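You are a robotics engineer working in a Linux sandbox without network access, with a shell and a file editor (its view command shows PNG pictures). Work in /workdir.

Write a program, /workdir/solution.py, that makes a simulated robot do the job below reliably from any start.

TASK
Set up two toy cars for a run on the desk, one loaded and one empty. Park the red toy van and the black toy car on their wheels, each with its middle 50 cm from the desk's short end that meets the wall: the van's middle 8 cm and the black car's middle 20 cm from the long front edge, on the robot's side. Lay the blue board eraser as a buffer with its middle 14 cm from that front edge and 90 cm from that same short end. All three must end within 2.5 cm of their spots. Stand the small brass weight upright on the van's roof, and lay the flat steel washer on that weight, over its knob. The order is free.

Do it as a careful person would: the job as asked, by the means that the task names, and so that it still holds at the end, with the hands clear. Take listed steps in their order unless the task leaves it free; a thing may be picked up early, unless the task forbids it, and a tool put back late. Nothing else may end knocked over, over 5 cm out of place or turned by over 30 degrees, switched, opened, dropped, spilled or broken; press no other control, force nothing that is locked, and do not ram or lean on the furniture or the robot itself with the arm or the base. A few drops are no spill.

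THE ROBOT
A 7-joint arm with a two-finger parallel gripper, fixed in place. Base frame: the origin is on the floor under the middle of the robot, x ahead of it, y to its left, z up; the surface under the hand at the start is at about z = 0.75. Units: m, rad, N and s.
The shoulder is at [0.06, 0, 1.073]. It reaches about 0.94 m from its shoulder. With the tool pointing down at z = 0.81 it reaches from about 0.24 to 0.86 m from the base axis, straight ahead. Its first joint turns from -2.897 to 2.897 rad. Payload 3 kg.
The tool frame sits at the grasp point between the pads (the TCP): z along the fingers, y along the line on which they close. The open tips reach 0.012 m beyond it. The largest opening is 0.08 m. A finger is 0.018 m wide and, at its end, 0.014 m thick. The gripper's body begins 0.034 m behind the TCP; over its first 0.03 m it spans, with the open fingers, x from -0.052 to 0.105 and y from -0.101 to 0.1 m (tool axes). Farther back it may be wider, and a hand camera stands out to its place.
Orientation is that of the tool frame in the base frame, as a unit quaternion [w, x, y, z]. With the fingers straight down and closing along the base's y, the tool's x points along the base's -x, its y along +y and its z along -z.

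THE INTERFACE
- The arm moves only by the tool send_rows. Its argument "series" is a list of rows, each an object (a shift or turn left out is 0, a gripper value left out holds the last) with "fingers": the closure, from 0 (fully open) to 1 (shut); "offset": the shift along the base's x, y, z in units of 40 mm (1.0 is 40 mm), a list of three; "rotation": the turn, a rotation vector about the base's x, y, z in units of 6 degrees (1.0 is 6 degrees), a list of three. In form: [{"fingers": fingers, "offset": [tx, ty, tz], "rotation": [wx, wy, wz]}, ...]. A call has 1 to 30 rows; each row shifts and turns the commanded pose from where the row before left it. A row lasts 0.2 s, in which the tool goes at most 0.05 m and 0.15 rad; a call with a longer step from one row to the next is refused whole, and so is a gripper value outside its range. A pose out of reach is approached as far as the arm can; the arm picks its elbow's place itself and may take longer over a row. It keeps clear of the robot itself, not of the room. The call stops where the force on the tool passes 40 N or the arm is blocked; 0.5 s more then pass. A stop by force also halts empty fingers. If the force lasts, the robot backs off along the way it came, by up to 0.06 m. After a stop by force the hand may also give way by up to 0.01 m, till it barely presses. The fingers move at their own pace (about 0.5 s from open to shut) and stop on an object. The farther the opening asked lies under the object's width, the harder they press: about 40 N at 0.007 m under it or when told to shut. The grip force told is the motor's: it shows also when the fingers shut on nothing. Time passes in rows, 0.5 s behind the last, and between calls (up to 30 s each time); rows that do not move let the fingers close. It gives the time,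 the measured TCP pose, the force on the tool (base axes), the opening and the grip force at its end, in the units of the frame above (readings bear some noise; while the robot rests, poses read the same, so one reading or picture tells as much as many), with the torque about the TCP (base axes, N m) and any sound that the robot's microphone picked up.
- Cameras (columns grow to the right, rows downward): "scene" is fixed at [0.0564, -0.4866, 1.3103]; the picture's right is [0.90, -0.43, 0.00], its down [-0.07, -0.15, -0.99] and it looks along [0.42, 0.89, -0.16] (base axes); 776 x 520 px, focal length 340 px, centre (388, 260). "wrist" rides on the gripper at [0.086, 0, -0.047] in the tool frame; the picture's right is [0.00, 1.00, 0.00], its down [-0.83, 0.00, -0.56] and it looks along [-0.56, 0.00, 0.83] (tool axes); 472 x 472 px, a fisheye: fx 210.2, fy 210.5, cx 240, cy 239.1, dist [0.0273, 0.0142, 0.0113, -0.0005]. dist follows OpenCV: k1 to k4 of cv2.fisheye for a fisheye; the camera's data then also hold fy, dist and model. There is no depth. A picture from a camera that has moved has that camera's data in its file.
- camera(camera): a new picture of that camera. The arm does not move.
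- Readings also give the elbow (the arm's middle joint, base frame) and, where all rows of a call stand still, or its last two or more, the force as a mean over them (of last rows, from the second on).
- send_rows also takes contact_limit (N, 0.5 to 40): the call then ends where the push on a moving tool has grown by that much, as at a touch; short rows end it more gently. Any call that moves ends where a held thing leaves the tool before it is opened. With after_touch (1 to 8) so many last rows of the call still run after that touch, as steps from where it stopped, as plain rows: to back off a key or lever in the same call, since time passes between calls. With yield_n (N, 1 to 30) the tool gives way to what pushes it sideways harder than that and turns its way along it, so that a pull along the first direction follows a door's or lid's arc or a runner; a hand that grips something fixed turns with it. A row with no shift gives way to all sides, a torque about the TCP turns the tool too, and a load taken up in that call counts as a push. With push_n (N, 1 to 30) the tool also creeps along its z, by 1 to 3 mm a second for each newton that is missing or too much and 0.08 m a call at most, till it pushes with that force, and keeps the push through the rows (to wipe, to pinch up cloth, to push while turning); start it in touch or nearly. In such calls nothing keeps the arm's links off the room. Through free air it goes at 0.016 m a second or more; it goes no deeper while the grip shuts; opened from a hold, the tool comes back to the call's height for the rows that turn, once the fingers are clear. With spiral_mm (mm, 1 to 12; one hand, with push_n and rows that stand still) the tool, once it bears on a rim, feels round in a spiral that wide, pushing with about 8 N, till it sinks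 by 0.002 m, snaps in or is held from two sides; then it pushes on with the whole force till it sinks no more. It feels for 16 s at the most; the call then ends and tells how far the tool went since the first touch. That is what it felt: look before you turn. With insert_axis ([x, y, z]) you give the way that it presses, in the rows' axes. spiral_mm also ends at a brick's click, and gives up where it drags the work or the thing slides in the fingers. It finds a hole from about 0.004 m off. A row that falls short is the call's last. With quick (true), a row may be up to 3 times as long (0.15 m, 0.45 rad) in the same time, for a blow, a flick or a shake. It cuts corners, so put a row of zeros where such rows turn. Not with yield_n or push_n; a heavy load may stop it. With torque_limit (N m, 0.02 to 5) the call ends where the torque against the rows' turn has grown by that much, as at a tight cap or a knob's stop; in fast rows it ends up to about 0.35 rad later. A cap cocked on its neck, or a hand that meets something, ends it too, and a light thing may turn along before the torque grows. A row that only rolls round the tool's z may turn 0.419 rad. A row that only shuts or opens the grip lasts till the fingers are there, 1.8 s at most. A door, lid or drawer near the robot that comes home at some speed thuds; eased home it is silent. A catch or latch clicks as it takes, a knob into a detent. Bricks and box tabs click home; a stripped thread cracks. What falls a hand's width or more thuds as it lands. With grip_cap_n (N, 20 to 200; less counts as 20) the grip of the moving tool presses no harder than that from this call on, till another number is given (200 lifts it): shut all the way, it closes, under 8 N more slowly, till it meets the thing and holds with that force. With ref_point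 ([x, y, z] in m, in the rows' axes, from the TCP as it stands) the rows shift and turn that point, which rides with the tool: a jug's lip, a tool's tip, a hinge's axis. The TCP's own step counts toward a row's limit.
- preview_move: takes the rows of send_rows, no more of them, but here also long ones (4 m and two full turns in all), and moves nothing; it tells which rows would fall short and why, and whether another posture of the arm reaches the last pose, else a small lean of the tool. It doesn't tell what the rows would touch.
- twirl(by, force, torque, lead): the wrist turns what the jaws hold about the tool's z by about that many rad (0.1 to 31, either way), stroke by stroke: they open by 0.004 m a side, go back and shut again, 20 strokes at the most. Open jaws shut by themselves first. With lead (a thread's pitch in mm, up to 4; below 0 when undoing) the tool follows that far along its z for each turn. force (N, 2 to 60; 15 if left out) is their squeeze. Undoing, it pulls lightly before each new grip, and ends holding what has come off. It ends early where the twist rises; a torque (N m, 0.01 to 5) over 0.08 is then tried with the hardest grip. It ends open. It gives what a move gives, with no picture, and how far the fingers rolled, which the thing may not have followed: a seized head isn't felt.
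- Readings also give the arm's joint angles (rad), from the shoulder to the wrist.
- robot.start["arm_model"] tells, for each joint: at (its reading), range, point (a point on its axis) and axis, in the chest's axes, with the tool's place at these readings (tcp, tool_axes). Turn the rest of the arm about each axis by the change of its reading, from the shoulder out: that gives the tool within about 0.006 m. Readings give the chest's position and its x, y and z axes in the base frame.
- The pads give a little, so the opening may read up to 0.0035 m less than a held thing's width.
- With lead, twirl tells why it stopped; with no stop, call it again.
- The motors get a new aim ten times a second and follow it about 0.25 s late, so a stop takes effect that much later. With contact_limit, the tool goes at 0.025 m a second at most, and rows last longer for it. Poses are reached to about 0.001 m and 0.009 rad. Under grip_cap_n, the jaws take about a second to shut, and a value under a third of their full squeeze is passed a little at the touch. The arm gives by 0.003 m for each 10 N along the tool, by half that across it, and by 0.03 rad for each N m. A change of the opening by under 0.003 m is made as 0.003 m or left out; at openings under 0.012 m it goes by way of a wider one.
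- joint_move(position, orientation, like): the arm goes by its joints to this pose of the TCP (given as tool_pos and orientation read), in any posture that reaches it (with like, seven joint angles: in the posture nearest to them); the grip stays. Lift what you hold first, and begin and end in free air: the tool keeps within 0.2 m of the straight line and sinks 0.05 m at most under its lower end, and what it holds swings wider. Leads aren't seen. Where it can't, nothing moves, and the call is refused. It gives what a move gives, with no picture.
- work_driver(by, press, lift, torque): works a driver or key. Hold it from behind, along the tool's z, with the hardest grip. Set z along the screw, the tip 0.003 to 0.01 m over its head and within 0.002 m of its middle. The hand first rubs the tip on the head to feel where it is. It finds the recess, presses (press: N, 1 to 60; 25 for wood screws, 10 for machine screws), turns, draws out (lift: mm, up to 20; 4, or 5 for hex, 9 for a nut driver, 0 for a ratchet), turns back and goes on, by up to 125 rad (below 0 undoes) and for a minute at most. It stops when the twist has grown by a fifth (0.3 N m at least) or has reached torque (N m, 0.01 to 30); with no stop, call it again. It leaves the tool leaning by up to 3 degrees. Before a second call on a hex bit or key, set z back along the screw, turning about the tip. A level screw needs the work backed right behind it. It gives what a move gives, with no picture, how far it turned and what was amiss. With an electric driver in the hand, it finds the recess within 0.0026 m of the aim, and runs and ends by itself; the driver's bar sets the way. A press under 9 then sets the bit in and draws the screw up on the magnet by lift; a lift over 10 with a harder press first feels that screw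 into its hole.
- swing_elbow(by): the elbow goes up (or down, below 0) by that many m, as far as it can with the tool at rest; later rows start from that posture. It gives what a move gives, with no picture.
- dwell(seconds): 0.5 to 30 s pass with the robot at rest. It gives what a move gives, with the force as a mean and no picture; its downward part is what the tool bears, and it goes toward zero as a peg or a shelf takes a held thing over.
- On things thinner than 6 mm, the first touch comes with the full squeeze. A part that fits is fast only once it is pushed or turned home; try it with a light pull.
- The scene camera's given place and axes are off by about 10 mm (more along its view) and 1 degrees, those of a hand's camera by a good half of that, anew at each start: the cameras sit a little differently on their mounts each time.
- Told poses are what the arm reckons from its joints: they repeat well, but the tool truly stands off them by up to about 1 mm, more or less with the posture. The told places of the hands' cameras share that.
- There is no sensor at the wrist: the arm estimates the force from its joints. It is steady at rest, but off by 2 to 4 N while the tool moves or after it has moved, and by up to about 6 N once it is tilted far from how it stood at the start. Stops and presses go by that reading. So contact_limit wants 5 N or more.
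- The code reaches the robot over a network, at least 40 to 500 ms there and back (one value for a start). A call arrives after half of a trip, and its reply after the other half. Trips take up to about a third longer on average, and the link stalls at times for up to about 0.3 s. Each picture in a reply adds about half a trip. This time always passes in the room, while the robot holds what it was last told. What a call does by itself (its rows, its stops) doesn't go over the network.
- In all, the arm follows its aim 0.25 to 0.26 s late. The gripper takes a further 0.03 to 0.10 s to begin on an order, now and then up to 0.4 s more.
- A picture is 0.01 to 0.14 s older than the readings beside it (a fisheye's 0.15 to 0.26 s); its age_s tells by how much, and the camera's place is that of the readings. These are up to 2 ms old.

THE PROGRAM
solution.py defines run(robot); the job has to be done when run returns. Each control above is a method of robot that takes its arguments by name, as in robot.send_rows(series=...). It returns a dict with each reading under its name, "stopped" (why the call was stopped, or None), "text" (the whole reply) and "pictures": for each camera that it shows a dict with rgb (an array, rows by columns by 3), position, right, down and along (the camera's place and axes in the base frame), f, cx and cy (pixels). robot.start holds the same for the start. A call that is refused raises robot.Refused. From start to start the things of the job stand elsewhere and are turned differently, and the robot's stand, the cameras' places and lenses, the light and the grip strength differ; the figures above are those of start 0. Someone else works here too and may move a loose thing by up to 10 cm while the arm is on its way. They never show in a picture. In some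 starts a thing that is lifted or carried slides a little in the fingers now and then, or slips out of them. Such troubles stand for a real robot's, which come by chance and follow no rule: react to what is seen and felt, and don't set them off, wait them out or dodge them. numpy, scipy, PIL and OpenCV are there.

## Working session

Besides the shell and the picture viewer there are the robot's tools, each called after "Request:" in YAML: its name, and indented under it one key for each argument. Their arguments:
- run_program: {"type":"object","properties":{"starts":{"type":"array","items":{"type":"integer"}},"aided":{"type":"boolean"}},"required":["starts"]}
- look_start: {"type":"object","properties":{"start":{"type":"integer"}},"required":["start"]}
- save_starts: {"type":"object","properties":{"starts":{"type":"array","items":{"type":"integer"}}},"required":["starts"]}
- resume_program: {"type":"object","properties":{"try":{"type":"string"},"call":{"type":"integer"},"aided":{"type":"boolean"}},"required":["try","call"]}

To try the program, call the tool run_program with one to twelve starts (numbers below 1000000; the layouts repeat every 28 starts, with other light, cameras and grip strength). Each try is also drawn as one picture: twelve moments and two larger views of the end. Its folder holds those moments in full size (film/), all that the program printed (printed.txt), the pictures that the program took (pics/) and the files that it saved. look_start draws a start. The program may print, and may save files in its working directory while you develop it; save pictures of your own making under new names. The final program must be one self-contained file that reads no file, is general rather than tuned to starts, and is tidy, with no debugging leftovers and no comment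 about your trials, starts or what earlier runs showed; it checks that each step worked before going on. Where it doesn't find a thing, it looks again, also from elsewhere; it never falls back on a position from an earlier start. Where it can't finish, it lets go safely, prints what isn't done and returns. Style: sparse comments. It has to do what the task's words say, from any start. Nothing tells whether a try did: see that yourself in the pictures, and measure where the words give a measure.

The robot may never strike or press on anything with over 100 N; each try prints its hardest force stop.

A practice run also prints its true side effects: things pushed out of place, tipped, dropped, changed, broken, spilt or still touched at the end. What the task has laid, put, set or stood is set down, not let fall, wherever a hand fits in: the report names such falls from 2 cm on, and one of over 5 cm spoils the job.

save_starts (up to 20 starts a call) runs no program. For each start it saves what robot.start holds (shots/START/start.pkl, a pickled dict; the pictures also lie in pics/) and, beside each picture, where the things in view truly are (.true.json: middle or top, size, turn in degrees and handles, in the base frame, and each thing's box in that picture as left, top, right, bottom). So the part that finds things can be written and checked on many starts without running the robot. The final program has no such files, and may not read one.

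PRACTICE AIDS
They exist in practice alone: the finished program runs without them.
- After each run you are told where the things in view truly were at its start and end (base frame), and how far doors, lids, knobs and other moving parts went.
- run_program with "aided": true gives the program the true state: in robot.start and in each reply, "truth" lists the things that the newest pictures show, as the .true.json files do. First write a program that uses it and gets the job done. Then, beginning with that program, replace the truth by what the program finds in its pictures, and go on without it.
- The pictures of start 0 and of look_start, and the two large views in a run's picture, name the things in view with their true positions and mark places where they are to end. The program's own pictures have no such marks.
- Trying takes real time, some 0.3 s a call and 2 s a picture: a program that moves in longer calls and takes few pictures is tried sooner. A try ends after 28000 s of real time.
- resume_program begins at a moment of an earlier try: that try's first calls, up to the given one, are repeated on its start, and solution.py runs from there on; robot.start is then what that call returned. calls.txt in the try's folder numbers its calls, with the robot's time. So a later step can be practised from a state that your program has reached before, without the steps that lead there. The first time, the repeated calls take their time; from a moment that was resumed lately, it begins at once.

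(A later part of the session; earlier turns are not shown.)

Request:
run_program:
  starts: [90600,90629,90658,90687,90716,90745,90774,90803,100016,100045,100074,100103]

```text
start 90600: the program ran to its end; ended at 529 s after 254 calls; force stops 0; side effects: none; picture: runs/077_start90600/film.png
truly, at the start (base frame, m): red toy van middle [0.561, 0.212, 0.764], turned 45.0 degrees; oak desk middle [0.752, 0.42, 0.375], turned 45.0 degrees; black toy car middle [0.792, 0.389, 0.762], turned -17.0 degrees; board eraser middle [0.379, 0.468, 0.764], turned 45.0 degrees; twenty gram weight middle [0.376, 0.362, 0.758], turned -49.0 degrees; washer middle [0.664, 0.16, 0.751], turned 144.0 degrees; microphone head middle [0.54, 0.546, 0.87], turned to -0.0 degrees (shut 0.0, open 35.0)
truly, at the end (base frame, m): red toy van middle [0.246, 0.504, 0.764], turned -46.0 degrees; oak desk middle [0.752, 0.42, 0.375], turned 45.0 degrees; black toy car middle [0.333, 0.593, 0.762], turned -45.0 degrees; board eraser middle [0.571, 0.262, 0.764], turned 45.0 degrees; twenty gram weight middle [0.237, 0.512, 0.782], turned -50.0 degrees; washer middle [0.236, 0.512, 0.785], turned 147.0 degrees; microphone head middle [0.54, 0.546, 0.87], turned to -0.0 degrees (shut 0.0, open 35.0); kit leaflet middle [0.443, 0.669, 0.751], its own corners [[0.453, 0.579, 0.75], [0.531, 0.649, 0.751], [0.432, 0.759, 0.75], [0.354, 0.689, 0.75]], 100% lying open; desk microphone middle [0.54, 0.546, 0.8], turned 45.0 degrees; phone home key middle [0.433, 0.786, 0.761], slid to -0.0 (shut 0.0, open 0.002); open bead bag middle [0.3, 0.889, 0.759]; top right desk drawer middle [0.472, 0.479, 0.614], slid to 0.0 (shut 0.0, open 0.4); pen middle [0.489, 0.817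, 0.765], turned 48.0 degrees
truly, parts that move: microphone head turns from 0 (shut) to 35 (open) degrees: -0 at the start, -0 to -0 on the way, -0 at the end; top right desk drawer slides from 0 (shut) to 400 (open) mm: 0 at the start, 0 to 0 on the way, 0 at the end; top left desk drawer slides from 0 (shut) to 400 (open) mm: 0 at the start, 0 to 0 on the way, 0 at the end; phone home key slides from 0 (shut) to 2 (open) mm: -0 at the start, -0 to -0 on the way, -0 at the end; monitor screen turns from 0 (shut) to 15 (open) degrees: -0 at the start, -0 to -0 on the way, -0 at the end; red van front left wheel turns from 0 (shut) to 360 (open) degrees: 0 at the start, -1.2 to 0.2 on the way, -1.2 at the end; red van rear left wheel turns from 0 (shut) to 360 (open) degrees: 0 at the start, -7.9 to 0 on the way, -7.9 at the end; microphone mute key slides from 0 (shut) to 2 (open) mm: -0 at the start, -0 to -0 on the way, -0 at the end
Done.

start 90629: the program ran to its end; ended at 494 s after 229 calls; force stops 0; side effects: none; picture: runs/077_start90629/film.png
truly, at the start (base frame, m): red toy van middle [0.533, 0.119, 0.764], turned 45.0 degrees; oak desk middle [0.752, 0.349, 0.375], turned 45.0 degrees; black toy car middle [0.792, 0.318, 0.762], turned -17.0 degrees; board eraser middle [0.479, 0.316, 0.764], turned 45.0 degrees; twenty gram weight middle [0.561, 0.092, 0.758], turned 78.0 degrees; washer middle [0.491, 0.22, 0.751], turned 137.0 degrees; microphone mute key middle [0.54, 0.476, 0.925], slid to -0.0 (shut 0.0, open 0.002); portable drive middle [0.706, 0.3, 0.761], turned 124.0 degrees; microphone head middle [0.54, 0.476, 0.87], turned to -0.0 degrees (shut 0.0, open 35.0); blue toy car middle [0.649, 0.384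, 0.762], turned -56.0 degrees
truly, at the end (base frame, m): red toy van middle [0.248, 0.428, 0.764], turned -47.0 degrees; oak desk middle [0.752, 0.349, 0.375], turned 45.0 degrees; black toy car middle [0.334, 0.515, 0.762], turned -45.0 degrees; board eraser middle [0.573, 0.188, 0.764], turned 45.0 degrees; twenty gram weight middle [0.24, 0.435, 0.782], turned 74.0 degrees; washer middle [0.237, 0.434, 0.785], turned 176.0 degrees; microphone mute key middle [0.54, 0.476, 0.925], slid to -0.0 (shut 0.0, open 0.002); microphone head middle [0.54, 0.476, 0.87], turned to -0.0 degrees (shut 0.0, open 35.0); kit leaflet middle [0.443, 0.598, 0.751], its own corners [[0.453, 0.508, 0.75], [0.531, 0.578, 0.751], [0.432, 0.688, 0.75], [0.354, 0.618, 0.75]], 100% lying open; desk microphone middle [0.54, 0.476, 0.8], turned 45.0 degrees; phone home key middle [0.433, 0.716, 0.761], slid to -0.0 (shut 0.0, open 0.002); open bead bag middle [0.3, 0.818, 0.759]; top right desk drawer middle [0.472, 0.408, 0.614], slid to 0.0 (shut 0.0, open 0.4); pen middle [0.489, 0.746, 0.765], turned 48.0 degrees
truly, parts that move: microphone mute key slides from 0 (shut) to 2 (open) mm: -0 at the start, -0 to -0 on the way, -0 at the end; microphone head turns from 0 (shut) to 35 (open) degrees: -0 at the start, -0 to -0 on the way, -0 at the end; phone home key slides from 0 (shut) to 2 (open) mm: -0 at the start, -0 to -0 on the way, -0 at the end; top left desk drawer slides from 0 (shut) to 400 (open) mm: 0 at the start, 0 to 0 on the way, 0 at the end; monitor screen turns from 0 (shut) to 15 (open) degrees: -0 at the start, -0 to -0 on the way, -0 at the end; top right desk drawer slides from 0 (shut) to 400 (open) mm: 0 at the start, 0 to 0 on the way, 0 at the end; red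 van front left wheel turns from 0 (shut) to 360 (open) degrees: 0 at the start, 0 to 13.9 on the way, 12.8 at the end; red van rear left wheel turns from 0 (shut) to 360 (open) degrees: 0 at the start, 0 to 11.7 on the way, 10.6 at the end
Done.

start 90658: the program ran to its end; ended at 543 s after 226 calls; force stops 0; side effects: none; picture: runs/077_start90658/film.png
truly, at the start (base frame, m): red toy van middle [0.53, 0.113, 0.764], turned 45.0 degrees; oak desk middle [0.752, 0.349, 0.375], turned 45.0 degrees; black toy car middle [0.792, 0.318, 0.762], turned -17.0 degrees; board eraser middle [0.431, 0.361, 0.764], turned 45.0 degrees; twenty gram weight middle [0.517, 0.313, 0.758], turned -86.0 degrees; washer middle [0.501, 0.233, 0.751], turned -120.0 degrees; microphone mute key middle [0.54, 0.476, 0.925], slid to -0.0 (shut 0.0, open 0.002); kit leaflet middle [0.443, 0.598, 0.751], its own corners [[0.453, 0.508, 0.75], [0.531, 0.578, 0.751], [0.432, 0.688, 0.75], [0.354, 0.618, 0.75]], 100% lying open; microphone head middle [0.54, 0.476, 0.87], turned to -0.0 degrees (shut 0.0, open 35.0); open bead bag middle [0.3, 0.818, 0.759]
truly, at the end (base frame, m): red toy van middle [0.248, 0.432, 0.764], turned -46.0 degrees; oak desk middle [0.752, 0.349, 0.375], turned 45.0 degrees; black toy car middle [0.333, 0.518, 0.762], turned -45.0 degrees; board eraser middle [0.573, 0.19, 0.764], turned 45.0 degrees; twenty gram weight middle [0.239, 0.44, 0.782], turned -86.0 degrees; washer middle [0.238, 0.44, 0.785], turned -76.0 degrees; microphone mute key middle [0.54, 0.476, 0.925], slid to -0.0 (shut 0.0, open 0.002); microphone head middle [0.54, 0.476, 0.87], turned to -0.0 degrees (shut 0.0, open 35.0); kit leaflet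 middle [0.443, 0.598, 0.751], its own corners [[0.453, 0.508, 0.75], [0.531, 0.578, 0.751], [0.432, 0.688, 0.75], [0.354, 0.618, 0.75]], 100% lying open; desk microphone middle [0.54, 0.476, 0.8], turned 45.0 degrees; phone home key middle [0.433, 0.716, 0.761], slid to -0.0 (shut 0.0, open 0.002); open bead bag middle [0.3, 0.818, 0.759]; top right desk drawer middle [0.472, 0.408, 0.614], slid to 0.0 (shut 0.0, open 0.4); pen middle [0.489, 0.746, 0.765], turned 48.0 degrees; top left desk drawer middle [0.166, 0.715, 0.614], slid to 0.0 (shut 0.0, open 0.4)
truly, parts that move: microphone mute key slides from 0 (shut) to 2 (open) mm: -0 at the start, -0 to -0 on the way, -0 at the end; microphone head turns from 0 (shut) to 35 (open) degrees: -0 at the start, -0 to -0 on the way, -0 at the end; top left desk drawer slides from 0 (shut) to 400 (open) mm: 0 at the start, 0 to 0 on the way, 0 at the end; phone home key slides from 0 (shut) to 2 (open) mm: -0 at the start, -0 to -0 on the way, -0 at the end; monitor screen turns from 0 (shut) to 15 (open) degrees: -0 at the start, -0 to -0 on the way, -0 at the end; top right desk drawer slides from 0 (shut) to 400 (open) mm: 0 at the start, 0 to 0 on the way, 0 at the end; red van front left wheel turns from 0 (shut) to 360 (open) degrees: 0 at the start, -3.1 to 0 on the way, -3.1 at the end; red van rear left wheel turns from 0 (shut) to 360 (open) degrees: 0 at the start, -3.1 to 0 on the way, -3.1 at the end
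Done.

start 90687: the program ran to its end; ended at 612 s after 278 calls; force stops 0; side effects: none; picture: runs/077_start90687/film.png
truly, at the start (base frame, m): red toy van middle [0.578, 0.172, 0.764], turned 45.0 degrees; oak desk middle [0.752, 0.349, 0.375], turned 45.0 degrees; black toy car middle [0.792, 0.318, 0.762], turned -17.0 degrees; board eraser middle [0.448, 0.317, 0.764], turned 45.0 degrees; twenty gram weight middle [0.566, 0.292, 0.758], turned 119.0 degrees; washer middle [0.544, 0.058, 0.751], turned 118.0 degrees; microphone mute key middle [0.54, 0.476, 0.925], slid to -0.0 (shut 0.0, open 0.002); microphone head middle [0.54, 0.476, 0.87], turned to -0.0 degrees (shut 0.0, open 35.0); desk microphone middle [0.54, 0.476, 0.8], turned 45.0 degrees; blue toy car middle [0.649, 0.384, 0.762], turned -56.0 degrees; portable drive middle [0.706, 0.3, 0.761], turned 124.0 degrees; kit leaflet middle [0.443, 0.598, 0.751], its own corners [[0.453, 0.508, 0.75], [0.531, 0.578, 0.751], [0.432, 0.688, 0.75], [0.354, 0.618, 0.75]], 100% lying open; white bottle cap middle [0.654, 0.513, 0.76], turned 45.0 degrees; top right desk drawer middle [0.472, 0.408, 0.614], slid to 0.0 (shut 0.0, open 0.4)
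truly, at the end (base frame, m): red toy van middle [0.247, 0.433, 0.764], turned -46.0 degrees; oak desk middle [0.752, 0.349, 0.375], turned 45.0 degrees; black toy car middle [0.334, 0.517, 0.762], turned -45.0 degrees; board eraser middle [0.573, 0.19, 0.764], turned 45.0 degrees; twenty gram weight middle [0.238, 0.44, 0.782], turned 119.0 degrees; washer middle [0.237, 0.44, 0.785], turned 115.0 degrees; black car front right wheel middle [0.344, 0.494, 0.756], turned to 1.6 degrees (shut 0.0, open 360.0); microphone head middle [0.54, 0.476, 0.87], turned to -0.0 degrees (shut 0.0, open 35.0); kit leaflet middle [0.443, 0.598, 0.751], its own corners [[0.453, 0.508, 0.75], [0.531, 0.578, 0.751], [0.432, 0.688, 0.75], [0.354, 0.618, 0.75]], 100% lying open; desk microphone middle [0.54, 0.476, 0.8], turned 45.0 degrees; phone home key middle [0.433, 0.716, 0.761], slid to -0.0 (shut 0.0, open 0.002); open bead bag middle [0.3, 0.818, 0.759]; top right desk drawer middle [0.472, 0.408, 0.614], slid to 0.0 (shut 0.0, open 0.4); pen middle [0.489, 0.746, 0.765], turned 48.0 degrees
truly, parts that move: microphone mute key slides from 0 (shut) to 2 (open) mm: -0 at the start, -0 to -0 on the way, -0 at the end; microphone head turns from 0 (shut) to 35 (open) degrees: -0 at the start, -0 to -0 on the way, -0 at the end; top right desk drawer slides from 0 (shut) to 400 (open) mm: 0 at the start, 0 to 0 on the way, 0 at the end; phone home key slides from 0 (shut) to 2 (open) mm: -0 at the start, -0 to -0 on the way, -0 at the end; top left desk drawer slides from 0 (shut) to 400 (open) mm: 0 at the start, 0 to 0 on the way, 0 at the end; monitor screen turns from 0 (shut) to 15 (open) degrees: -0 at the start, -0 to -0 on the way, -0 at the end; red van rear left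 wheel turns from 0 (shut) to 360 (open) degrees: 0 at the start, -10.1 to 0 on the way, -10.1 at the end; red van front left wheel turns from 0 (shut) to 360 (open) degrees: 0 at the start, -10.2 to 0 on the way, -10.2 at the end
Done.

start 90716: the program ran to its end; ended at 534 s after 222 calls; force stops 0; side effects: none; picture: runs/077_start90716/film.png
truly, at the start (base frame, m): red toy van middle [0.587, 0.16, 0.764], turned 45.0 degrees; oak desk middle [0.752, 0.349, 0.375], turned 45.0 degrees; black toy car middle [0.792, 0.318, 0.762], turned -17.0 degrees; board eraser middle [0.355, 0.317, 0.764], turned 45.0 degrees; twenty gram weight middle [0.501, 0.33, 0.758], turned 62.0 degrees; washer middle [0.55, 0.078, 0.751], turned -76.0 degrees; microphone mute key middle [0.54, 0.476, 0.925], slid to -0.0 (shut 0.0, open 0.002); microphone head middle [0.54, 0.476, 0.87], turned to -0.0 degrees (shut 0.0, open 35.0); portable drive middle [0.706, 0.3, 0.761], turned 124.0 degrees; blue toy car middle [0.649, 0.384, 0.762], turned -56.0 degrees; desk microphone middle [0.54, 0.476, 0.8], turned 45.0 degrees
truly, at the end (base frame, m): red toy van middle [0.249, 0.433, 0.764], turned -45.0 degrees; oak desk middle [0.752, 0.349, 0.375], turned 45.0 degrees; black toy car middle [0.335, 0.516, 0.762], turned -45.0 degrees; board eraser middle [0.575, 0.189, 0.764], turned 45.0 degrees; twenty gram weight middle [0.24, 0.44, 0.782], turned 63.0 degrees; washer middle [0.24, 0.439, 0.785], turned -69.0 degrees; black car front right wheel middle [0.345, 0.492, 0.756], turned to -0.7 degrees (shut 0.0, open 360.0); microphone mute key middle [0.54, 0.476, 0.925], slid to -0.0 (shut 0.0, open 0.002); microphone head middle [0.54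, 0.476, 0.87], turned to -0.0 degrees (shut 0.0, open 35.0); kit leaflet middle [0.443, 0.598, 0.751], its own corners [[0.453, 0.508, 0.75], [0.531, 0.578, 0.751], [0.432, 0.688, 0.75], [0.354, 0.618, 0.75]], 100% lying open; desk microphone middle [0.54, 0.476, 0.8], turned 45.0 degrees; phone home key middle [0.433, 0.716, 0.761], slid to -0.0 (shut 0.0, open 0.002); open bead bag middle [0.3, 0.818, 0.759]; top right desk drawer middle [0.472, 0.408, 0.614], slid to 0.0 (shut 0.0, open 0.4); pen middle [0.489, 0.746, 0.765], turned 48.0 degrees
truly, parts that move: microphone mute key slides from 0 (shut) to 2 (open) mm: -0 at the start, -0 to -0 on the way, -0 at the end; microphone head turns from 0 (shut) to 35 (open) degrees: -0 at the start, -0 to -0 on the way, -0 at the end; phone home key slides from 0 (shut) to 2 (open) mm: -0 at the start, -0 to -0 on the way, -0 at the end; top left desk drawer slides from 0 (shut) to 400 (open) mm: 0 at the start, 0 to 0 on the way, 0 at the end; monitor screen turns from 0 (shut) to 15 (open) degrees: -0 at the start, -0 to -0 on the way, -0 at the end; top right desk drawer slides from 0 (shut) to 400 (open) mm: 0 at the start, 0 to 0 on the way, 0 at the end; red van rear left wheel turns from 0 (shut) to 360 (open) degrees: 0 at the start, -14.1 to 0 on the way, -14.1 at the end; red van front left wheel turns from 0 (shut) to 360 (open) degrees: 0 at the start, -15.1 to 0 on the way, -15.1 at the end
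Done.

start 90745: the program ran to its end; ended at 607 s after 284 calls; force stops 0; side effects: none; picture: runs/077_start90745/film.png
truly, at the start (base frame, m): red toy van middle [0.49, 0.112, 0.764], turned 45.0 degrees; oak desk middle [0.681, 0.349, 0.375], turned 45.0 degrees; black toy car middle [0.721, 0.318, 0.762], turned -17.0 degrees; board eraser middle [0.417, 0.195, 0.764], turned 45.0 degrees; twenty gram weight middle [0.257, 0.351, 0.758], turned -38.0 degrees; washer middle [0.604, 0.018, 0.751], turned 5.0 degrees; microphone mute key middle [0.469, 0.476, 0.925], slid to -0.0 (shut 0.0, open 0.002); microphone head middle [0.469, 0.476, 0.87], turned to -0.0 degrees (shut 0.0, open 35.0); kit leaflet middle [0.372, 0.598, 0.751], its own corners [[0.383, 0.508, 0.75], [0.461, 0.578, 0.751], [0.362, 0.688, 0.75], [0.284, 0.618, 0.75]], 100% lying open; desk microphone middle [0.469, 0.476, 0.8], turned 45.0 degrees
truly, at the end (base frame, m): red toy van middle [0.179, 0.429, 0.764], turned -45.0 degrees; oak desk middle [0.681, 0.349, 0.375], turned 45.0 degrees; black toy car middle [0.264, 0.515, 0.762], turned -45.0 degrees; board eraser middle [0.503, 0.189, 0.764], turned 45.0 degrees; twenty gram weight middle [0.171, 0.438, 0.782], turned -38.0 degrees; washer middle [0.17, 0.437, 0.785], turned 12.0 degrees; black car front right wheel middle [0.273, 0.491, 0.756], turned to -1.7 degrees (shut 0.0, open 360.0); microphone head middle [0.469, 0.476, 0.87], turned to -0.0 degrees (shut 0.0, open 35.0); kit leaflet middle [0.372, 0.598, 0.751], its own corners [[0.383, 0.508, 0.75], [0.461, 0.578, 0.751], [0.362, 0.688, 0.75], [0.284, 0.618, 0.75]], 100% lying open; desk microphone middle [0.469, 0.476, 0.8],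 turned 45.0 degrees; phone home key middle [0.362, 0.716, 0.761], slid to -0.0 (shut 0.0, open 0.002); open bead bag middle [0.229, 0.818, 0.759]; top right desk drawer middle [0.402, 0.408, 0.614], slid to 0.0 (shut 0.0, open 0.4); pen middle [0.418, 0.746, 0.765], turned 48.0 degrees
truly, parts that move: microphone mute key slides from 0 (shut) to 2 (open) mm: -0 at the start, -0 to -0 on the way, -0 at the end; microphone head turns from 0 (shut) to 35 (open) degrees: -0 at the start, -0 to -0 on the way, -0 at the end; top left desk drawer slides from 0 (shut) to 400 (open) mm: 0 at the start, 0 to 0 on the way, 0 at the end; top right desk drawer slides from 0 (shut) to 400 (open) mm: 0 at the start, 0 to 0 on the way, 0 at the end; phone home key slides from 0 (shut) to 2 (open) mm: -0 at the start, -0 to -0 on the way, -0 at the end; monitor screen turns from 0 (shut) to 15 (open) degrees: -0 at the start, -0 to -0 on the way, -0 at the end; red van front left wheel turns from 0 (shut) to 360 (open) degrees: 0 at the start, -4.3 to 5 on the way, 5 at the end; red van rear left wheel turns from 0 (shut) to 360 (open) degrees: 0 at the start, -4.7 to 4.6 on the way, 4.6 at the end
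washer: the fingers did not get the washer
washer: it slipped from the fingers
Done.

start 90774: the program ran to its end; ended at 652 s after 314 calls; force stops 0; side effects: none; picture: runs/077_start90774/film.png
truly, at the start (base frame, m): red toy van middle [0.552, 0.177, 0.764], turned 45.0 degrees; oak desk middle [0.681, 0.349, 0.375], turned 45.0 degrees; black toy car middle [0.721, 0.318, 0.762], turned -17.0 degrees; board eraser middle [0.442, 0.272, 0.764], turned 45.0 degrees; twenty gram weight middle [0.345, 0.42, 0.758], turned -141.0 degrees; washer middle [0.58, 0.056, 0.751], turned -160.0 degrees; microphone mute key middle [0.469, 0.476, 0.925], slid to -0.0 (shut 0.0, open 0.002); microphone head middle [0.469, 0.476, 0.87], turned to -0.0 degrees (shut 0.0, open 35.0); desk microphone middle [0.469, 0.476, 0.8], turned 45.0 degrees; kit leaflet middle [0.372, 0.598, 0.751], its own corners [[0.383, 0.508, 0.75], [0.461, 0.578, 0.751], [0.362, 0.688, 0.75], [0.284, 0.618, 0.75]], 100% lying open; phone home key middle [0.362, 0.716, 0.761], slid to -0.0 (shut 0.0, open 0.002); blue toy car middle [0.578, 0.384, 0.762], turned -56.0 degrees; microphone cord middle [0.547, 0.61, 0.781]; white bottle cap middle [0.583, 0.513, 0.76], turned 45.0 degrees; top right desk drawer middle [0.402, 0.408, 0.614], slid to 0.0 (shut 0.0, open 0.4)
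truly, at the end (base frame, m): red toy van middle [0.178, 0.431, 0.764], turned -45.0 degrees; oak desk middle [0.681, 0.349, 0.375], turned 45.0 degrees; black toy car middle [0.264, 0.515, 0.762], turned -45.0 degrees; board eraser middle [0.503, 0.189, 0.764], turned 45.0 degrees; twenty gram weight middle [0.169, 0.441, 0.782], turned -142.0 degrees; washer middle [0.169, 0.441, 0.785], turned -136.0 degrees; black car front right wheel middle [0.274, 0.491, 0.756], turned to 327.3 degrees (shut 0.0, open 360.0); microphone mute key middle [0.469, 0.476, 0.925], slid to -0.0 (shut 0.0, open 0.002); microphone head middle [0.469, 0.476, 0.87], turned to -0.0 degrees (shut 0.0, open 35.0); kit leaflet middle [0.372, 0.598, 0.751], its own corners [[0.383, 0.508, 0.75], [0.461, 0.578, 0.751], [0.362, 0.688, 0.75], [0.284, 0.618, 0.75]], 100% lying open; desk microphone middle [0.469, 0.476, 0.8], turned 45.0 degrees; phone home key middle [0.362, 0.716, 0.761], slid to -0.0 (shut 0.0, open 0.002); open bead bag middle [0.229, 0.818, 0.759]; top right desk drawer middle [0.402, 0.408, 0.614], slid to 0.0 (shut 0.0, open 0.4); pen middle [0.418, 0.746, 0.765], turned 48.0 degrees
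truly, parts that move: microphone mute key slides from 0 (shut) to 2 (open) mm: -0 at the start, -0 to -0 on the way, -0 at the end; microphone head turns from 0 (shut) to 35 (open) degrees: -0 at the start, -0 to -0 on the way, -0 at the end; phone home key slides from 0 (shut) to 2 (open) mm: -0 at the start, -0 to -0 on the way, -0 at the end; top right desk drawer slides from 0 (shut) to 400 (open) mm: 0 at the start, 0 to 0 on the way, 0 at the end; top left desk drawer slides from 0 (shut) to 400 (open) mm: 0 at the start, 0 to 0 on the way, 0 at the end; monitor screen turns from 0 (shut) to 15 (open) degrees: -0 at the start, -0 to -0 on the way, -0 at the end; red van rear left wheel turns from 0 (shut) to 360 (open) degrees: 0 at the start, -2.9 to 0.3 on the way, -2.9 at the end; monitor power key slides from 0 (shut) to 2 (open) mm: -0 at the start, -0 to -0 on the way, -0 at the end
black car: it slipped from the fingers
black car: it slipped from the fingers
washer: it slipped from the fingers
Done.

start 90803: the program ran to its end; ended at 586 s after 254 calls; force stops 0; side effects: none; picture: runs/077_start90803/film.png
truly, at the start (base frame, m): red toy van middle [0.531, 0.087, 0.764], turned 45.0 degrees; oak desk middle [0.717, 0.314, 0.375], turned 45.0 degrees; black toy car middle [0.757, 0.283, 0.762], turned -17.0 degrees; board eraser middle [0.371, 0.39, 0.764], turned 45.0 degrees; twenty gram weight middle [0.466, 0.279, 0.758], turned -139.0 degrees; washer middle [0.522, 0.256, 0.751], turned 81.0 degrees; microphone mute key middle [0.504, 0.441, 0.925], slid to -0.0 (shut 0.0, open 0.002); microphone head middle [0.504, 0.441, 0.87], turned to -0.0 degrees (shut 0.0, open 35.0); desk microphone middle [0.504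, 0.441, 0.8], turned 45.0 degrees; kit leaflet middle [0.407, 0.563, 0.751], its own corners [[0.418, 0.473, 0.75], [0.496, 0.543, 0.751], [0.397, 0.653, 0.75], [0.319, 0.583, 0.75]], 100% lying open; microphone cord middle [0.582, 0.574, 0.781]; white bottle cap middle [0.619, 0.477, 0.76], turned 45.0 degrees; blue toy car middle [0.614, 0.349, 0.762], turned -56.0 degrees; monitor screen middle [0.621, 0.742, 1.033], turned to -0.0 degrees (shut 0.0, open 15.0); pen middle [0.453, 0.711, 0.765], turned 48.0 degrees; paper scrap middle [0.627, 0.556, 0.751], its own corners [[0.609, 0.526, 0.751], [0.663, 0.551, 0.751], [0.646, 0.587, 0.751], [0.592, 0.562, 0.75]], 100% lying open
truly, at the end (base frame, m): red toy van middle [0.214, 0.395, 0.764], turned -46.0 degrees; oak desk middle [0.717, 0.314, 0.375], turned 45.0 degrees; black toy car middle [0.3, 0.48, 0.762], turned -45.0 degrees; board eraser middle [0.54, 0.155, 0.764], turned 45.0 degrees; twenty gram weight middle [0.205, 0.401, 0.782], turned -140.0 degrees; washer middle [0.204, 0.401, 0.785], turned 81.0 degrees; black car front right wheel middle [0.31, 0.456, 0.756], turned to -1.5 degrees (shut 0.0, open 360.0); microphone head middle [0.504, 0.441, 0.87], turned to -0.0 degrees (shut 0.0, open 35.0); kit leaflet middle [0.407, 0.563, 0.751], its own corners [[0.418, 0.473, 0.75], [0.496, 0.543, 0.751], [0.397, 0.653, 0.75], [0.319, 0.583, 0.75]], 100% lying open; desk microphone middle [0.504, 0.441, 0.8], turned 45.0 degrees; phone home key middle [0.397, 0.68, 0.761], slid to -0.0 (shut 0.0, open 0.002); open bead bag middle [0.264, 0.783, 0.759]; top right desk drawer middle [0.437, 0.373, 0.614], slid to 0.0 (shut 0.0, open 0.4); pen middle [0.453, 0.711, 0.765], turned 48.0 degrees
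truly, parts that move: microphone mute key slides from 0 (shut) to 2 (open) mm: -0 at the start, -0 to -0 on the way, -0 at the end; microphone head turns from 0 (shut) to 35 (open) degrees: -0 at the start, -0 to -0 on the way, -0 at the end; monitor screen turns from 0 (shut) to 15 (open) degrees: -0 at the start, -0 to -0 on the way, -0 at the end; phone home key slides from 0 (shut) to 2 (open) mm: -0 at the start, -0 to -0 on the way, -0 at the end; top left desk drawer slides from 0 (shut) to 400 (open) mm: 0 at the start, 0 to 0 on the way, 0 at the end; top right desk drawer slides from 0 (shut) to 400 (open) mm: 0 at the start, 0 to 0 on the way, 0 at the end; red van front left wheel turns from 0 (shut) to 360 (open) degrees: 0 at the start, 0 to 60.3 on the way, 60.3 at the end; red van rear left wheel turns from 0 (shut) to 360 (open) degrees: 0 at the start, -404 to 0 on the way, -403.4 at the end
red van: it slipped from the fingers
Done.

start 100016: the program ran to its end; ended at 544 s after 229 calls; force stops 0; side effects: none; picture: runs/077_start100016/film.png
truly, at the start (base frame, m): red toy van middle [0.663, 0.165, 0.764], turned 45.0 degrees; oak desk middle [0.787, 0.313, 0.375], turned 45.0 degrees; black toy car middle [0.833, 0.302, 0.762], turned -17.0 degrees; board eraser middle [0.54, 0.136, 0.764], turned 45.0 degrees; twenty gram weight middle [0.575, 0.04, 0.758], turned 24.0 degrees; washer middle [0.719, -0.035, 0.751], turned -76.0 degrees; microphone mute key middle [0.575, 0.44, 0.925], slid to -0.0 (shut 0.0, open 0.002); microphone head middle [0.575, 0.44, 0.87], turned to -0.0 degrees (shut 0.0, open 35.0); desk microphone middle [0.575, 0.44, 0.8], turned 45.0 degrees; kit leaflet middle [0.478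, 0.563, 0.751], its own corners [[0.489, 0.473, 0.75], [0.567, 0.543, 0.751], [0.468, 0.653, 0.75], [0.39, 0.583, 0.75]], 100% lying open; blue toy car middle [0.685, 0.349, 0.762], turned -56.0 degrees; white bottle cap middle [0.69, 0.477, 0.76], turned 45.0 degrees; microphone cord middle [0.653, 0.574, 0.781]; top right desk drawer middle [0.508, 0.373, 0.614], slid to 0.0 (shut 0.0, open 0.4); pen middle [0.524, 0.711, 0.765], turned 48.0 degrees
truly, at the end (base frame, m): red toy van middle [0.283, 0.397, 0.764], turned -46.0 degrees; oak desk middle [0.787, 0.313, 0.375], turned 45.0 degrees; black toy car middle [0.37, 0.482, 0.762], turned -45.0 degrees; board eraser middle [0.608, 0.155, 0.764], turned 44.0 degrees; twenty gram weight middle [0.276, 0.405, 0.782], turned 24.0 degrees; washer middle [0.275, 0.405, 0.785], turned -31.0 degrees; microphone head middle [0.575, 0.44, 0.87], turned to -0.0 degrees (shut 0.0, open 35.0); kit leaflet middle [0.478, 0.563, 0.751], its own corners [[0.489, 0.473, 0.75], [0.567, 0.543, 0.751], [0.468, 0.653, 0.75], [0.39, 0.583, 0.75]], 100% lying open; desk microphone middle [0.575, 0.44, 0.8], turned 45.0 degrees; phone home key middle [0.468, 0.68, 0.761], slid to -0.0 (shut 0.0, open 0.002); open bead bag middle [0.335, 0.782, 0.759]; top right desk drawer middle [0.508, 0.373, 0.614], slid to 0.0 (shut 0.0, open 0.4); pen middle [0.524, 0.711, 0.765], turned 48.0 degrees
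truly, parts that move: microphone mute key slides from 0 (shut) to 2 (open) mm: -0 at the start, -0 to -0 on the way, -0 at the end; microphone head turns from 0 (shut) to 35 (open) degrees: -0 at the start, -0 to -0 on the way, -0 at the end; top right desk drawer slides from 0 (shut) to 400 (open) mm: 0 at the start, 0 to 0 on the way, 0 at the end; top left desk drawer slides from 0 (shut) to 400 (open) mm: 0 at the start, 0 to 0 on the way, 0 at the end; phone home key slides from 0 (shut) to 2 (open) mm: -0 at the start, -0 to -0 on the way, -0 at the end; monitor screen turns from 0 (shut) to 15 (open) degrees: -0 at the start, -0 to -0 on the way, -0 at the end; red van rear left wheel turns from 0 (shut) to 360 (open) degrees: 0 at the start, 0 to 2.4 on the way, 2.4 at the end; red van front left wheel turns from 0 (shut) to 360 (open) degrees: 0 at the start, 0 to 2.9 on the way, 2.9 at the end
Done.

start 100045: the program ran to its end; ended at 696 s after 310 calls; force stops 0; side effects: none; picture: runs/077_start100045/film.png
truly, at the start (base frame, m): red toy van middle [0.559, 0.163, 0.764], turned 45.0 degrees; oak desk middle [0.787, 0.384, 0.375], turned 45.0 degrees; black toy car middle [0.827, 0.354, 0.762], turned -17.0 degrees; board eraser middle [0.39, 0.348, 0.764], turned 45.0 degrees; twenty gram weight middle [0.585, 0.378, 0.758], turned -83.0 degrees; washer middle [0.58, 0.106, 0.751], turned -51.0 degrees; microphone mute key middle [0.575, 0.511, 0.925], slid to -0.0 (shut 0.0, open 0.002); microphone head middle [0.575, 0.511, 0.87], turned to -0.0 degrees (shut 0.0, open 35.0); desk microphone middle [0.575, 0.511, 0.8], turned 45.0 degrees; blue toy car middle [0.684, 0.42, 0.762], turned -56.0 degrees; portable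 drive middle [0.742, 0.335, 0.761], turned 124.0 degrees; top right desk drawer middle [0.508, 0.444, 0.614], slid to 0.0 (shut 0.0, open 0.4)
truly, at the end (base frame, m): red toy van middle [0.282, 0.467, 0.764], turned -45.0 degrees; oak desk middle [0.787, 0.384, 0.375], turned 45.0 degrees; black toy car middle [0.37, 0.551, 0.762], turned -46.0 degrees; board eraser middle [0.607, 0.225, 0.764], turned 45.0 degrees; twenty gram weight middle [0.272, 0.474, 0.782], turned -83.0 degrees; washer middle [0.271, 0.475, 0.785], turned -56.0 degrees; black car front right wheel middle [0.379, 0.527, 0.756], turned to -0.7 degrees (shut 0.0, open 360.0); microphone head middle [0.575, 0.511, 0.87], turned to -0.0 degrees (shut 0.0, open 35.0); kit leaflet middle [0.478, 0.634, 0.751], its own corners [[0.489, 0.543, 0.75], [0.567, 0.614, 0.751], [0.467, 0.724, 0.75], [0.389, 0.653, 0.75]], 100% lying open; desk microphone middle [0.575, 0.511, 0.8], turned 45.0 degrees; phone home key middle [0.468, 0.751, 0.761], slid to -0.0 (shut 0.0, open 0.002); open bead bag middle [0.335, 0.853, 0.759]; top right desk drawer middle [0.508, 0.444, 0.614], slid to 0.0 (shut 0.0, open 0.4); pen middle [0.524, 0.781, 0.765], turned 48.0 degrees
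truly, parts that move: microphone mute key slides from 0 (shut) to 2 (open) mm: -0 at the start, -0 to -0 on the way, -0 at the end; microphone head turns from 0 (shut) to 35 (open) degrees: -0 at the start, -0 to -0 on the way, -0 at the end; top right desk drawer slides from 0 (shut) to 400 (open) mm: 0 at the start, 0 to 0 on the way, 0 at the end; phone home key slides from 0 (shut) to 2 (open) mm: -0 at the start, -0 to -0 on the way, -0 at the end; top left desk drawer slides from 0 (shut) to 400 (open) mm: 0 at the start, 0 to 0 on the way, 0 at the end; monitor screen turns from 0 (shut) to 15 (open) degrees: -0 at the start, -0 to -0 on the way, -0 at the end; red van front left wheel turns from 0 (shut) to 360 (open) degrees: 0 at the start, -2.7 to 0 on the way, -2.7 at the end; red van rear left wheel turns from 0 (shut) to 360 (open) degrees: 0 at the start, -2.6 to 0 on the way, -2.5 at the end
washer: the fingers did not get the washer
Done.

start 100074: the program ran to its end; ended at 576 s after 260 calls; force stops 0; side effects: none; picture: runs/077_start100074/film.png
truly, at the start (base frame, m): red toy van middle [0.623, 0.189, 0.764], turned 45.0 degrees; oak desk middle [0.752, 0.349, 0.375], turned 45.0 degrees; black toy car middle [0.819, 0.318, 0.762], turned -17.0 degrees; board eraser middle [0.444, 0.28, 0.764], turned 45.0 degrees; twenty gram weight middle [0.663, 0.1, 0.758], turned -132.0 degrees; washer middle [0.518, 0.285, 0.751], turned 110.0 degrees; microphone mute key middle [0.54, 0.476, 0.925], slid to -0.0 (shut 0.0, open 0.002); microphone head middle [0.54, 0.476, 0.87], turned to -0.0 degrees (shut 0.0, open 35.0); desk microphone middle [0.54, 0.476, 0.8], turned 45.0 degrees; kit leaflet middle [0.443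, 0.598, 0.751], its own corners [[0.453, 0.508, 0.75], [0.531, 0.578, 0.751], [0.432, 0.688, 0.75], [0.354, 0.618, 0.75]], 100% lying open
truly, at the end (base frame, m): red toy van middle [0.248, 0.431, 0.764], turned -46.0 degrees; oak desk middle [0.752, 0.349, 0.375], turned 45.0 degrees; black toy car middle [0.334, 0.514, 0.762], turned -45.0 degrees; board eraser middle [0.573, 0.188, 0.764], turned 45.0 degrees; twenty gram weight middle [0.238, 0.439, 0.782], turned -128.0 degrees; washer middle [0.238, 0.439, 0.785], turned 108.0 degrees; microphone mute key middle [0.54, 0.476, 0.925], slid to -0.0 (shut 0.0, open 0.002); microphone head middle [0.54, 0.476, 0.87], turned to -0.0 degrees (shut 0.0, open 35.0); kit leaflet middle [0.443, 0.598, 0.751], its own corners [[0.453, 0.508, 0.75], [0.531, 0.578, 0.751], [0.432, 0.688, 0.75], [0.354, 0.618, 0.75]], 100% lying open; desk microphone middle [0.54, 0.476, 0.8], turned 45.0 degrees; phone home key middle [0.433, 0.716, 0.761], slid to -0.0 (shut 0.0, open 0.002); open bead bag middle [0.3, 0.818, 0.759]; top right desk drawer middle [0.472, 0.408, 0.614], slid to 0.0 (shut 0.0, open 0.4); pen middle [0.489, 0.746, 0.765], turned 48.0 degrees
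truly, parts that move: microphone mute key slides from 0 (shut) to 2 (open) mm: -0 at the start, -0 to -0 on the way, -0 at the end; microphone head turns from 0 (shut) to 35 (open) degrees: -0 at the start, -0 to -0 on the way, -0 at the end; phone home key slides from 0 (shut) to 2 (open) mm: -0 at the start, -0 to -0 on the way, -0 at the end; top right desk drawer slides from 0 (shut) to 400 (open) mm: 0 at the start, 0 to 0 on the way, 0 at the end; top left desk drawer slides from 0 (shut) to 400 (open) mm: 0 at the start, 0 to 0 on the way, 0 at the end; monitor screen turns from 0 (shut) to 15 (open) degrees: -0 at the start, -0 to -0 on the way, -0 at the end; red van rear left wheel turns from 0 (shut) to 360 (open) degrees: 0 at the start, 0 to 1 on the way, 1 at the end; red van front left wheel turns from 0 (shut) to 360 (open) degrees: 0 at the start, -0.1 to 0.7 on the way, 0.7 at the end
brass weight: it slipped from the fingers
Done.

start 100103: the program ran to its end; ended at 475 s after 227 calls; force stops 0; side effects: none; picture: runs/077_start100103/film.png
truly, at the start (base frame, m): red toy van middle [0.556, 0.085, 0.764], turned 45.0 degrees; oak desk middle [0.752, 0.278, 0.375], turned 45.0 degrees; black toy car middle [0.792, 0.247, 0.762], turned -17.0 degrees; board eraser middle [0.512, 0.163, 0.764], turned 45.0 degrees; twenty gram weight middle [0.481, 0.085, 0.758], turned -55.0 degrees; washer middle [0.663, -0.05, 0.751], turned 169.0 degrees; microphone mute key middle [0.54, 0.405, 0.925], slid to -0.0 (shut 0.0, open 0.002); microphone head middle [0.54, 0.405, 0.87], turned to -0.0 degrees (shut 0.0, open 35.0); desk microphone middle [0.54, 0.405, 0.8], turned 45.0 degrees; kit leaflet middle [0.443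, 0.527, 0.751], its own corners [[0.453, 0.437, 0.75], [0.531, 0.507, 0.751], [0.432, 0.618, 0.75], [0.354, 0.547, 0.75]], 100% lying open; microphone cord middle [0.617, 0.539, 0.781]; white bottle cap middle [0.654, 0.442, 0.76], turned 45.0 degrees; blue toy car middle [0.649, 0.314, 0.762], turned -56.0 degrees; pen middle [0.489, 0.675, 0.765], turned 48.0 degrees; paper scrap middle [0.663, 0.521, 0.751], its own corners [[0.644, 0.49, 0.751], [0.698, 0.515, 0.751], [0.681, 0.552, 0.751], [0.627, 0.526, 0.75]], 100% lying open; monitor screen middle [0.657, 0.706, 1.033], turned to -0.0 degrees (shut 0.0, open 15.0)
truly, at the end (base frame, m): red toy van middle [0.248, 0.362, 0.764], turned -45.0 degrees; oak desk middle [0.752, 0.278, 0.375], turned 45.0 degrees; black toy car middle [0.334, 0.446, 0.762], turned -45.0 degrees; board eraser middle [0.573, 0.12, 0.764], turned 45.0 degrees; twenty gram weight middle [0.239, 0.369, 0.782], turned -55.0 degrees; washer middle [0.238, 0.368, 0.785], turned 170.0 degrees; microphone head middle [0.54, 0.405, 0.87], turned to -0.0 degrees (shut 0.0, open 35.0); kit leaflet middle [0.443, 0.527, 0.751], its own corners [[0.453, 0.437, 0.75], [0.531, 0.507, 0.751], [0.432, 0.618, 0.75], [0.354, 0.547, 0.75]], 100% lying open; desk microphone middle [0.54, 0.405, 0.8], turned 45.0 degrees; open bead bag middle [0.3, 0.747, 0.759]; top right desk drawer middle [0.472, 0.338, 0.614], slid to 0.0 (shut 0.0, open 0.4); pen middle [0.489, 0.675, 0.765], turned 48.0 degrees
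truly, parts that move: microphone mute key slides from 0 (shut) to 2 (open) mm: -0 at the start, -0 to -0 on the way, -0 at the end; microphone head turns from 0 (shut) to 35 (open) degrees: -0 at the start, -0 to -0 on the way, -0 at the end; monitor screen turns from 0 (shut) to 15 (open) degrees: -0 at the start, -0 to -0 on the way, -0 at the end; top left desk drawer slides from 0 (shut) to 400 (open) mm: 0 at the start, 0 to 0 on the way, 0 at the end; phone home key slides from 0 (shut) to 2 (open) mm: -0 at the start, -0 to -0 on the way, -0 at the end; top right desk drawer slides from 0 (shut) to 400 (open) mm: 0 at the start, 0 to 0 on the way, 0 at the end; red van front left wheel turns from 0 (shut) to 360 (open) degrees: 0 at the start, -4.7 to 1.1 on the way, -4.7 at the end; red van rear left wheel turns from 0 (shut) to 360 (open) degrees: 0 at the start, -4.2 to 0.9 on the way, -4.2 at the end
Done.
```

```bash
cd /workdir && cmp solution.py cand_077.py && echo same && cat tmp/meas.py && cat tmp/e2.py && ls runs | tail -14
```

```text
same
import numpy as np
# start: desk, van, car, eraser, weight, washer (from the reports)
RUN='070'
R={80720:[(.752,.349),(.25,.43),(.335,.515),(.574,.189),(.242,.438),(.241,.437)],
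80749:[(.681,.349),(.177,.433),(.263,.519),(.502,.191),(.168,.44),(.168,.439)],
80778:[(.681,.349),(.177,.432),(.264,.516),(.502,.189),(.168,.44),(.167,.44)],
80807:[(.717,.313),(.215,.394),(.299,.48),(.539,.153),(.205,.401),(.204,.402)],
90020:[(.787,.313),(.284,.393),(.373,.478),(.611,.152),(.275,.399),(.274,.397)],
90049:[(.787,.384),(.283,.47),(.37,.551),(.609,.226),(.273,.48),(.274,.479)],
90078:[(.752,.349),(.248,.431),(.335,.515),(.573,.189),(.24,.438),(.238,.439)],
90107:[(.752,.278),(.248,.361),(.334,.445),(.572,.118),(.24,.369),(.239,.369)],
90136:[(.752,.349),(.248,.43),(.334,.514),(.574,.188),(.239,.438),(.237,.437)],
90165:[(.752,.349),(.251,.429),(.334,.515),(.574,.187),(.241,.435),(.24,.436)],
90194:[(.752,.349),(.249,.431),(.337,.516),(.575,.19),(.239,.439),(.238,.439)],
90223:[(.717,.313),(.214,.397),(.299,.48),(.539,.154),(.205,.404),(.203,.404)]}
G=np.array([(-.504,.083),(-.419,.168),(-.179,-.158)])
for k,v in R.items():
    v=np.array(v); print(k,np.round(1000*np.linalg.norm(v[1:4]-v[0]-G,axis=1),1),'washer-weight',round(1000*np.linalg.norm(v[4]-v[5]),1),'weight-van',round(1000*np.linalg.norm(v[4]-v[1]),1))
import sys; sys.path.insert(0,'.'); sys.path.insert(0,'tmp')
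from dev import *
import io,contextlib
with contextlib.redirect_stdout(io.StringIO()): from meas import R,RUN
S=src(); ims=[]
for k,v in R.items():
    P=cleanrun(S,RUN+'_start%d'%k)
    for e in (P[-1],):
        c=proj(e[1],[*v[4],0.781]); im=crop(e[1]['rgb'],c,50,320); cv2.putText(im,str(k),(5,20),0,0.6,(255,255,255),2); ims.append(im)
sheet(ims,4)
075_start90252
076_start90252
077_start100016
077_start100045
077_start100074
077_start100103
077_start90600
077_start90629
077_start90658
077_start90687
077_start90716
077_start90745
077_start90774
077_start90803
```

```bash
cd /workdir && cat > tmp/meas.py <<'P'
import numpy as np
# start: desk, van, car, eraser, weight, washer (from the reports)
RUN='077'
R={90600:[(.752,.42),(.246,.504),(.333,.593),(.571,.262),(.237,.512),(.236,.512)],
90629:[(.752,.349),(.248,.428),(.334,.515),(.573,.188),(.24,.435),(.237,.434)],
90658:[(.752,.349),(.248,.432),(.333,.518),(.573,.19),(.239,.44),(.238,.44)],
90687:[(.752,.349),(.247,.433),(.334,.517),(.573,.19),(.238,.44),(.237,.44)],
90716:[(.752,.349),(.249,.433),(.335,.516),(.575,.189),(.24,.44),(.24,.439)],
90745:[(.681,.349),(.179,.429),(.264,.515),(.503,.189),(.171,.438),(.17,.437)],
90774:[(.681,.349),(.178,.431),(.264,.515),(.503,.189),(.169,.441),(.169,.441)],
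90803:[(.717,.314),(.214,.395),(.3,.48),(.54,.155),(.205,.401),(.204,.401)],
100016:[(.787,.313),(.283,.397),(.37,.482),(.608,.155),(.276,.405),(.275,.405)],
100045:[(.787,.384),(.282,.467),(.37,.551),(.607,.225),(.272,.474),(.271,.475)],
100074:[(.752,.349),(.248,.431),(.334,.514),(.573,.188),(.238,.439),(.238,.439)],
100103:[(.752,.278),(.248,.362),(.334,.446),(.573,.12),(.239,.369),(.238,.368)]}
G=np.array([(-.504,.083),(-.419,.168),(-.179,-.158)])
for k,v in R.items():
    v=np.array(v); print(k,np.round(1000*np.linalg.norm(v[1:4]-v[0]-G,axis=1),1),'washer-weight',round(1000*np.linalg.norm(v[4]-v[5]),1),'weight-van',round(1000*np.linalg.norm(v[4]-v[1]),1))
P
python tmp/meas.py && python tmp/e2.py
```

```text
90600 [2.2 5.  2. ] washer-weight 1.0 weight-van 12.0
90629 [4.  2.2 3. ] washer-weight 3.2 weight-van 10.6
90658 [0. 1. 1.] washer-weight 1.0 weight-van 12.0
90687 [1.4 1.  1. ] washer-weight 1.0 weight-van 11.4
90716 [1.4 2.2 2.8] washer-weight 1.0 weight-van 11.4
90745 [3.6 2.8 2.2] washer-weight 1.4 weight-van 12.0
90774 [1.4 2.8 2.2] washer-weight 0.0 weight-van 13.5
90803 [2.2 2.8 2.2] washer-weight 1.0 weight-van 10.8
100016 [1.  2.2 0. ] washer-weight 1.0 weight-van 10.6
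100045 [1.  2.2 1.4] washer-weight 1.4 weight-van 12.2
100074 [1.  3.2 3. ] washer-weight 0.0 weight-van 12.8
100103 [1. 1. 0.] washer-weight 1.4 weight-van 11.4
```

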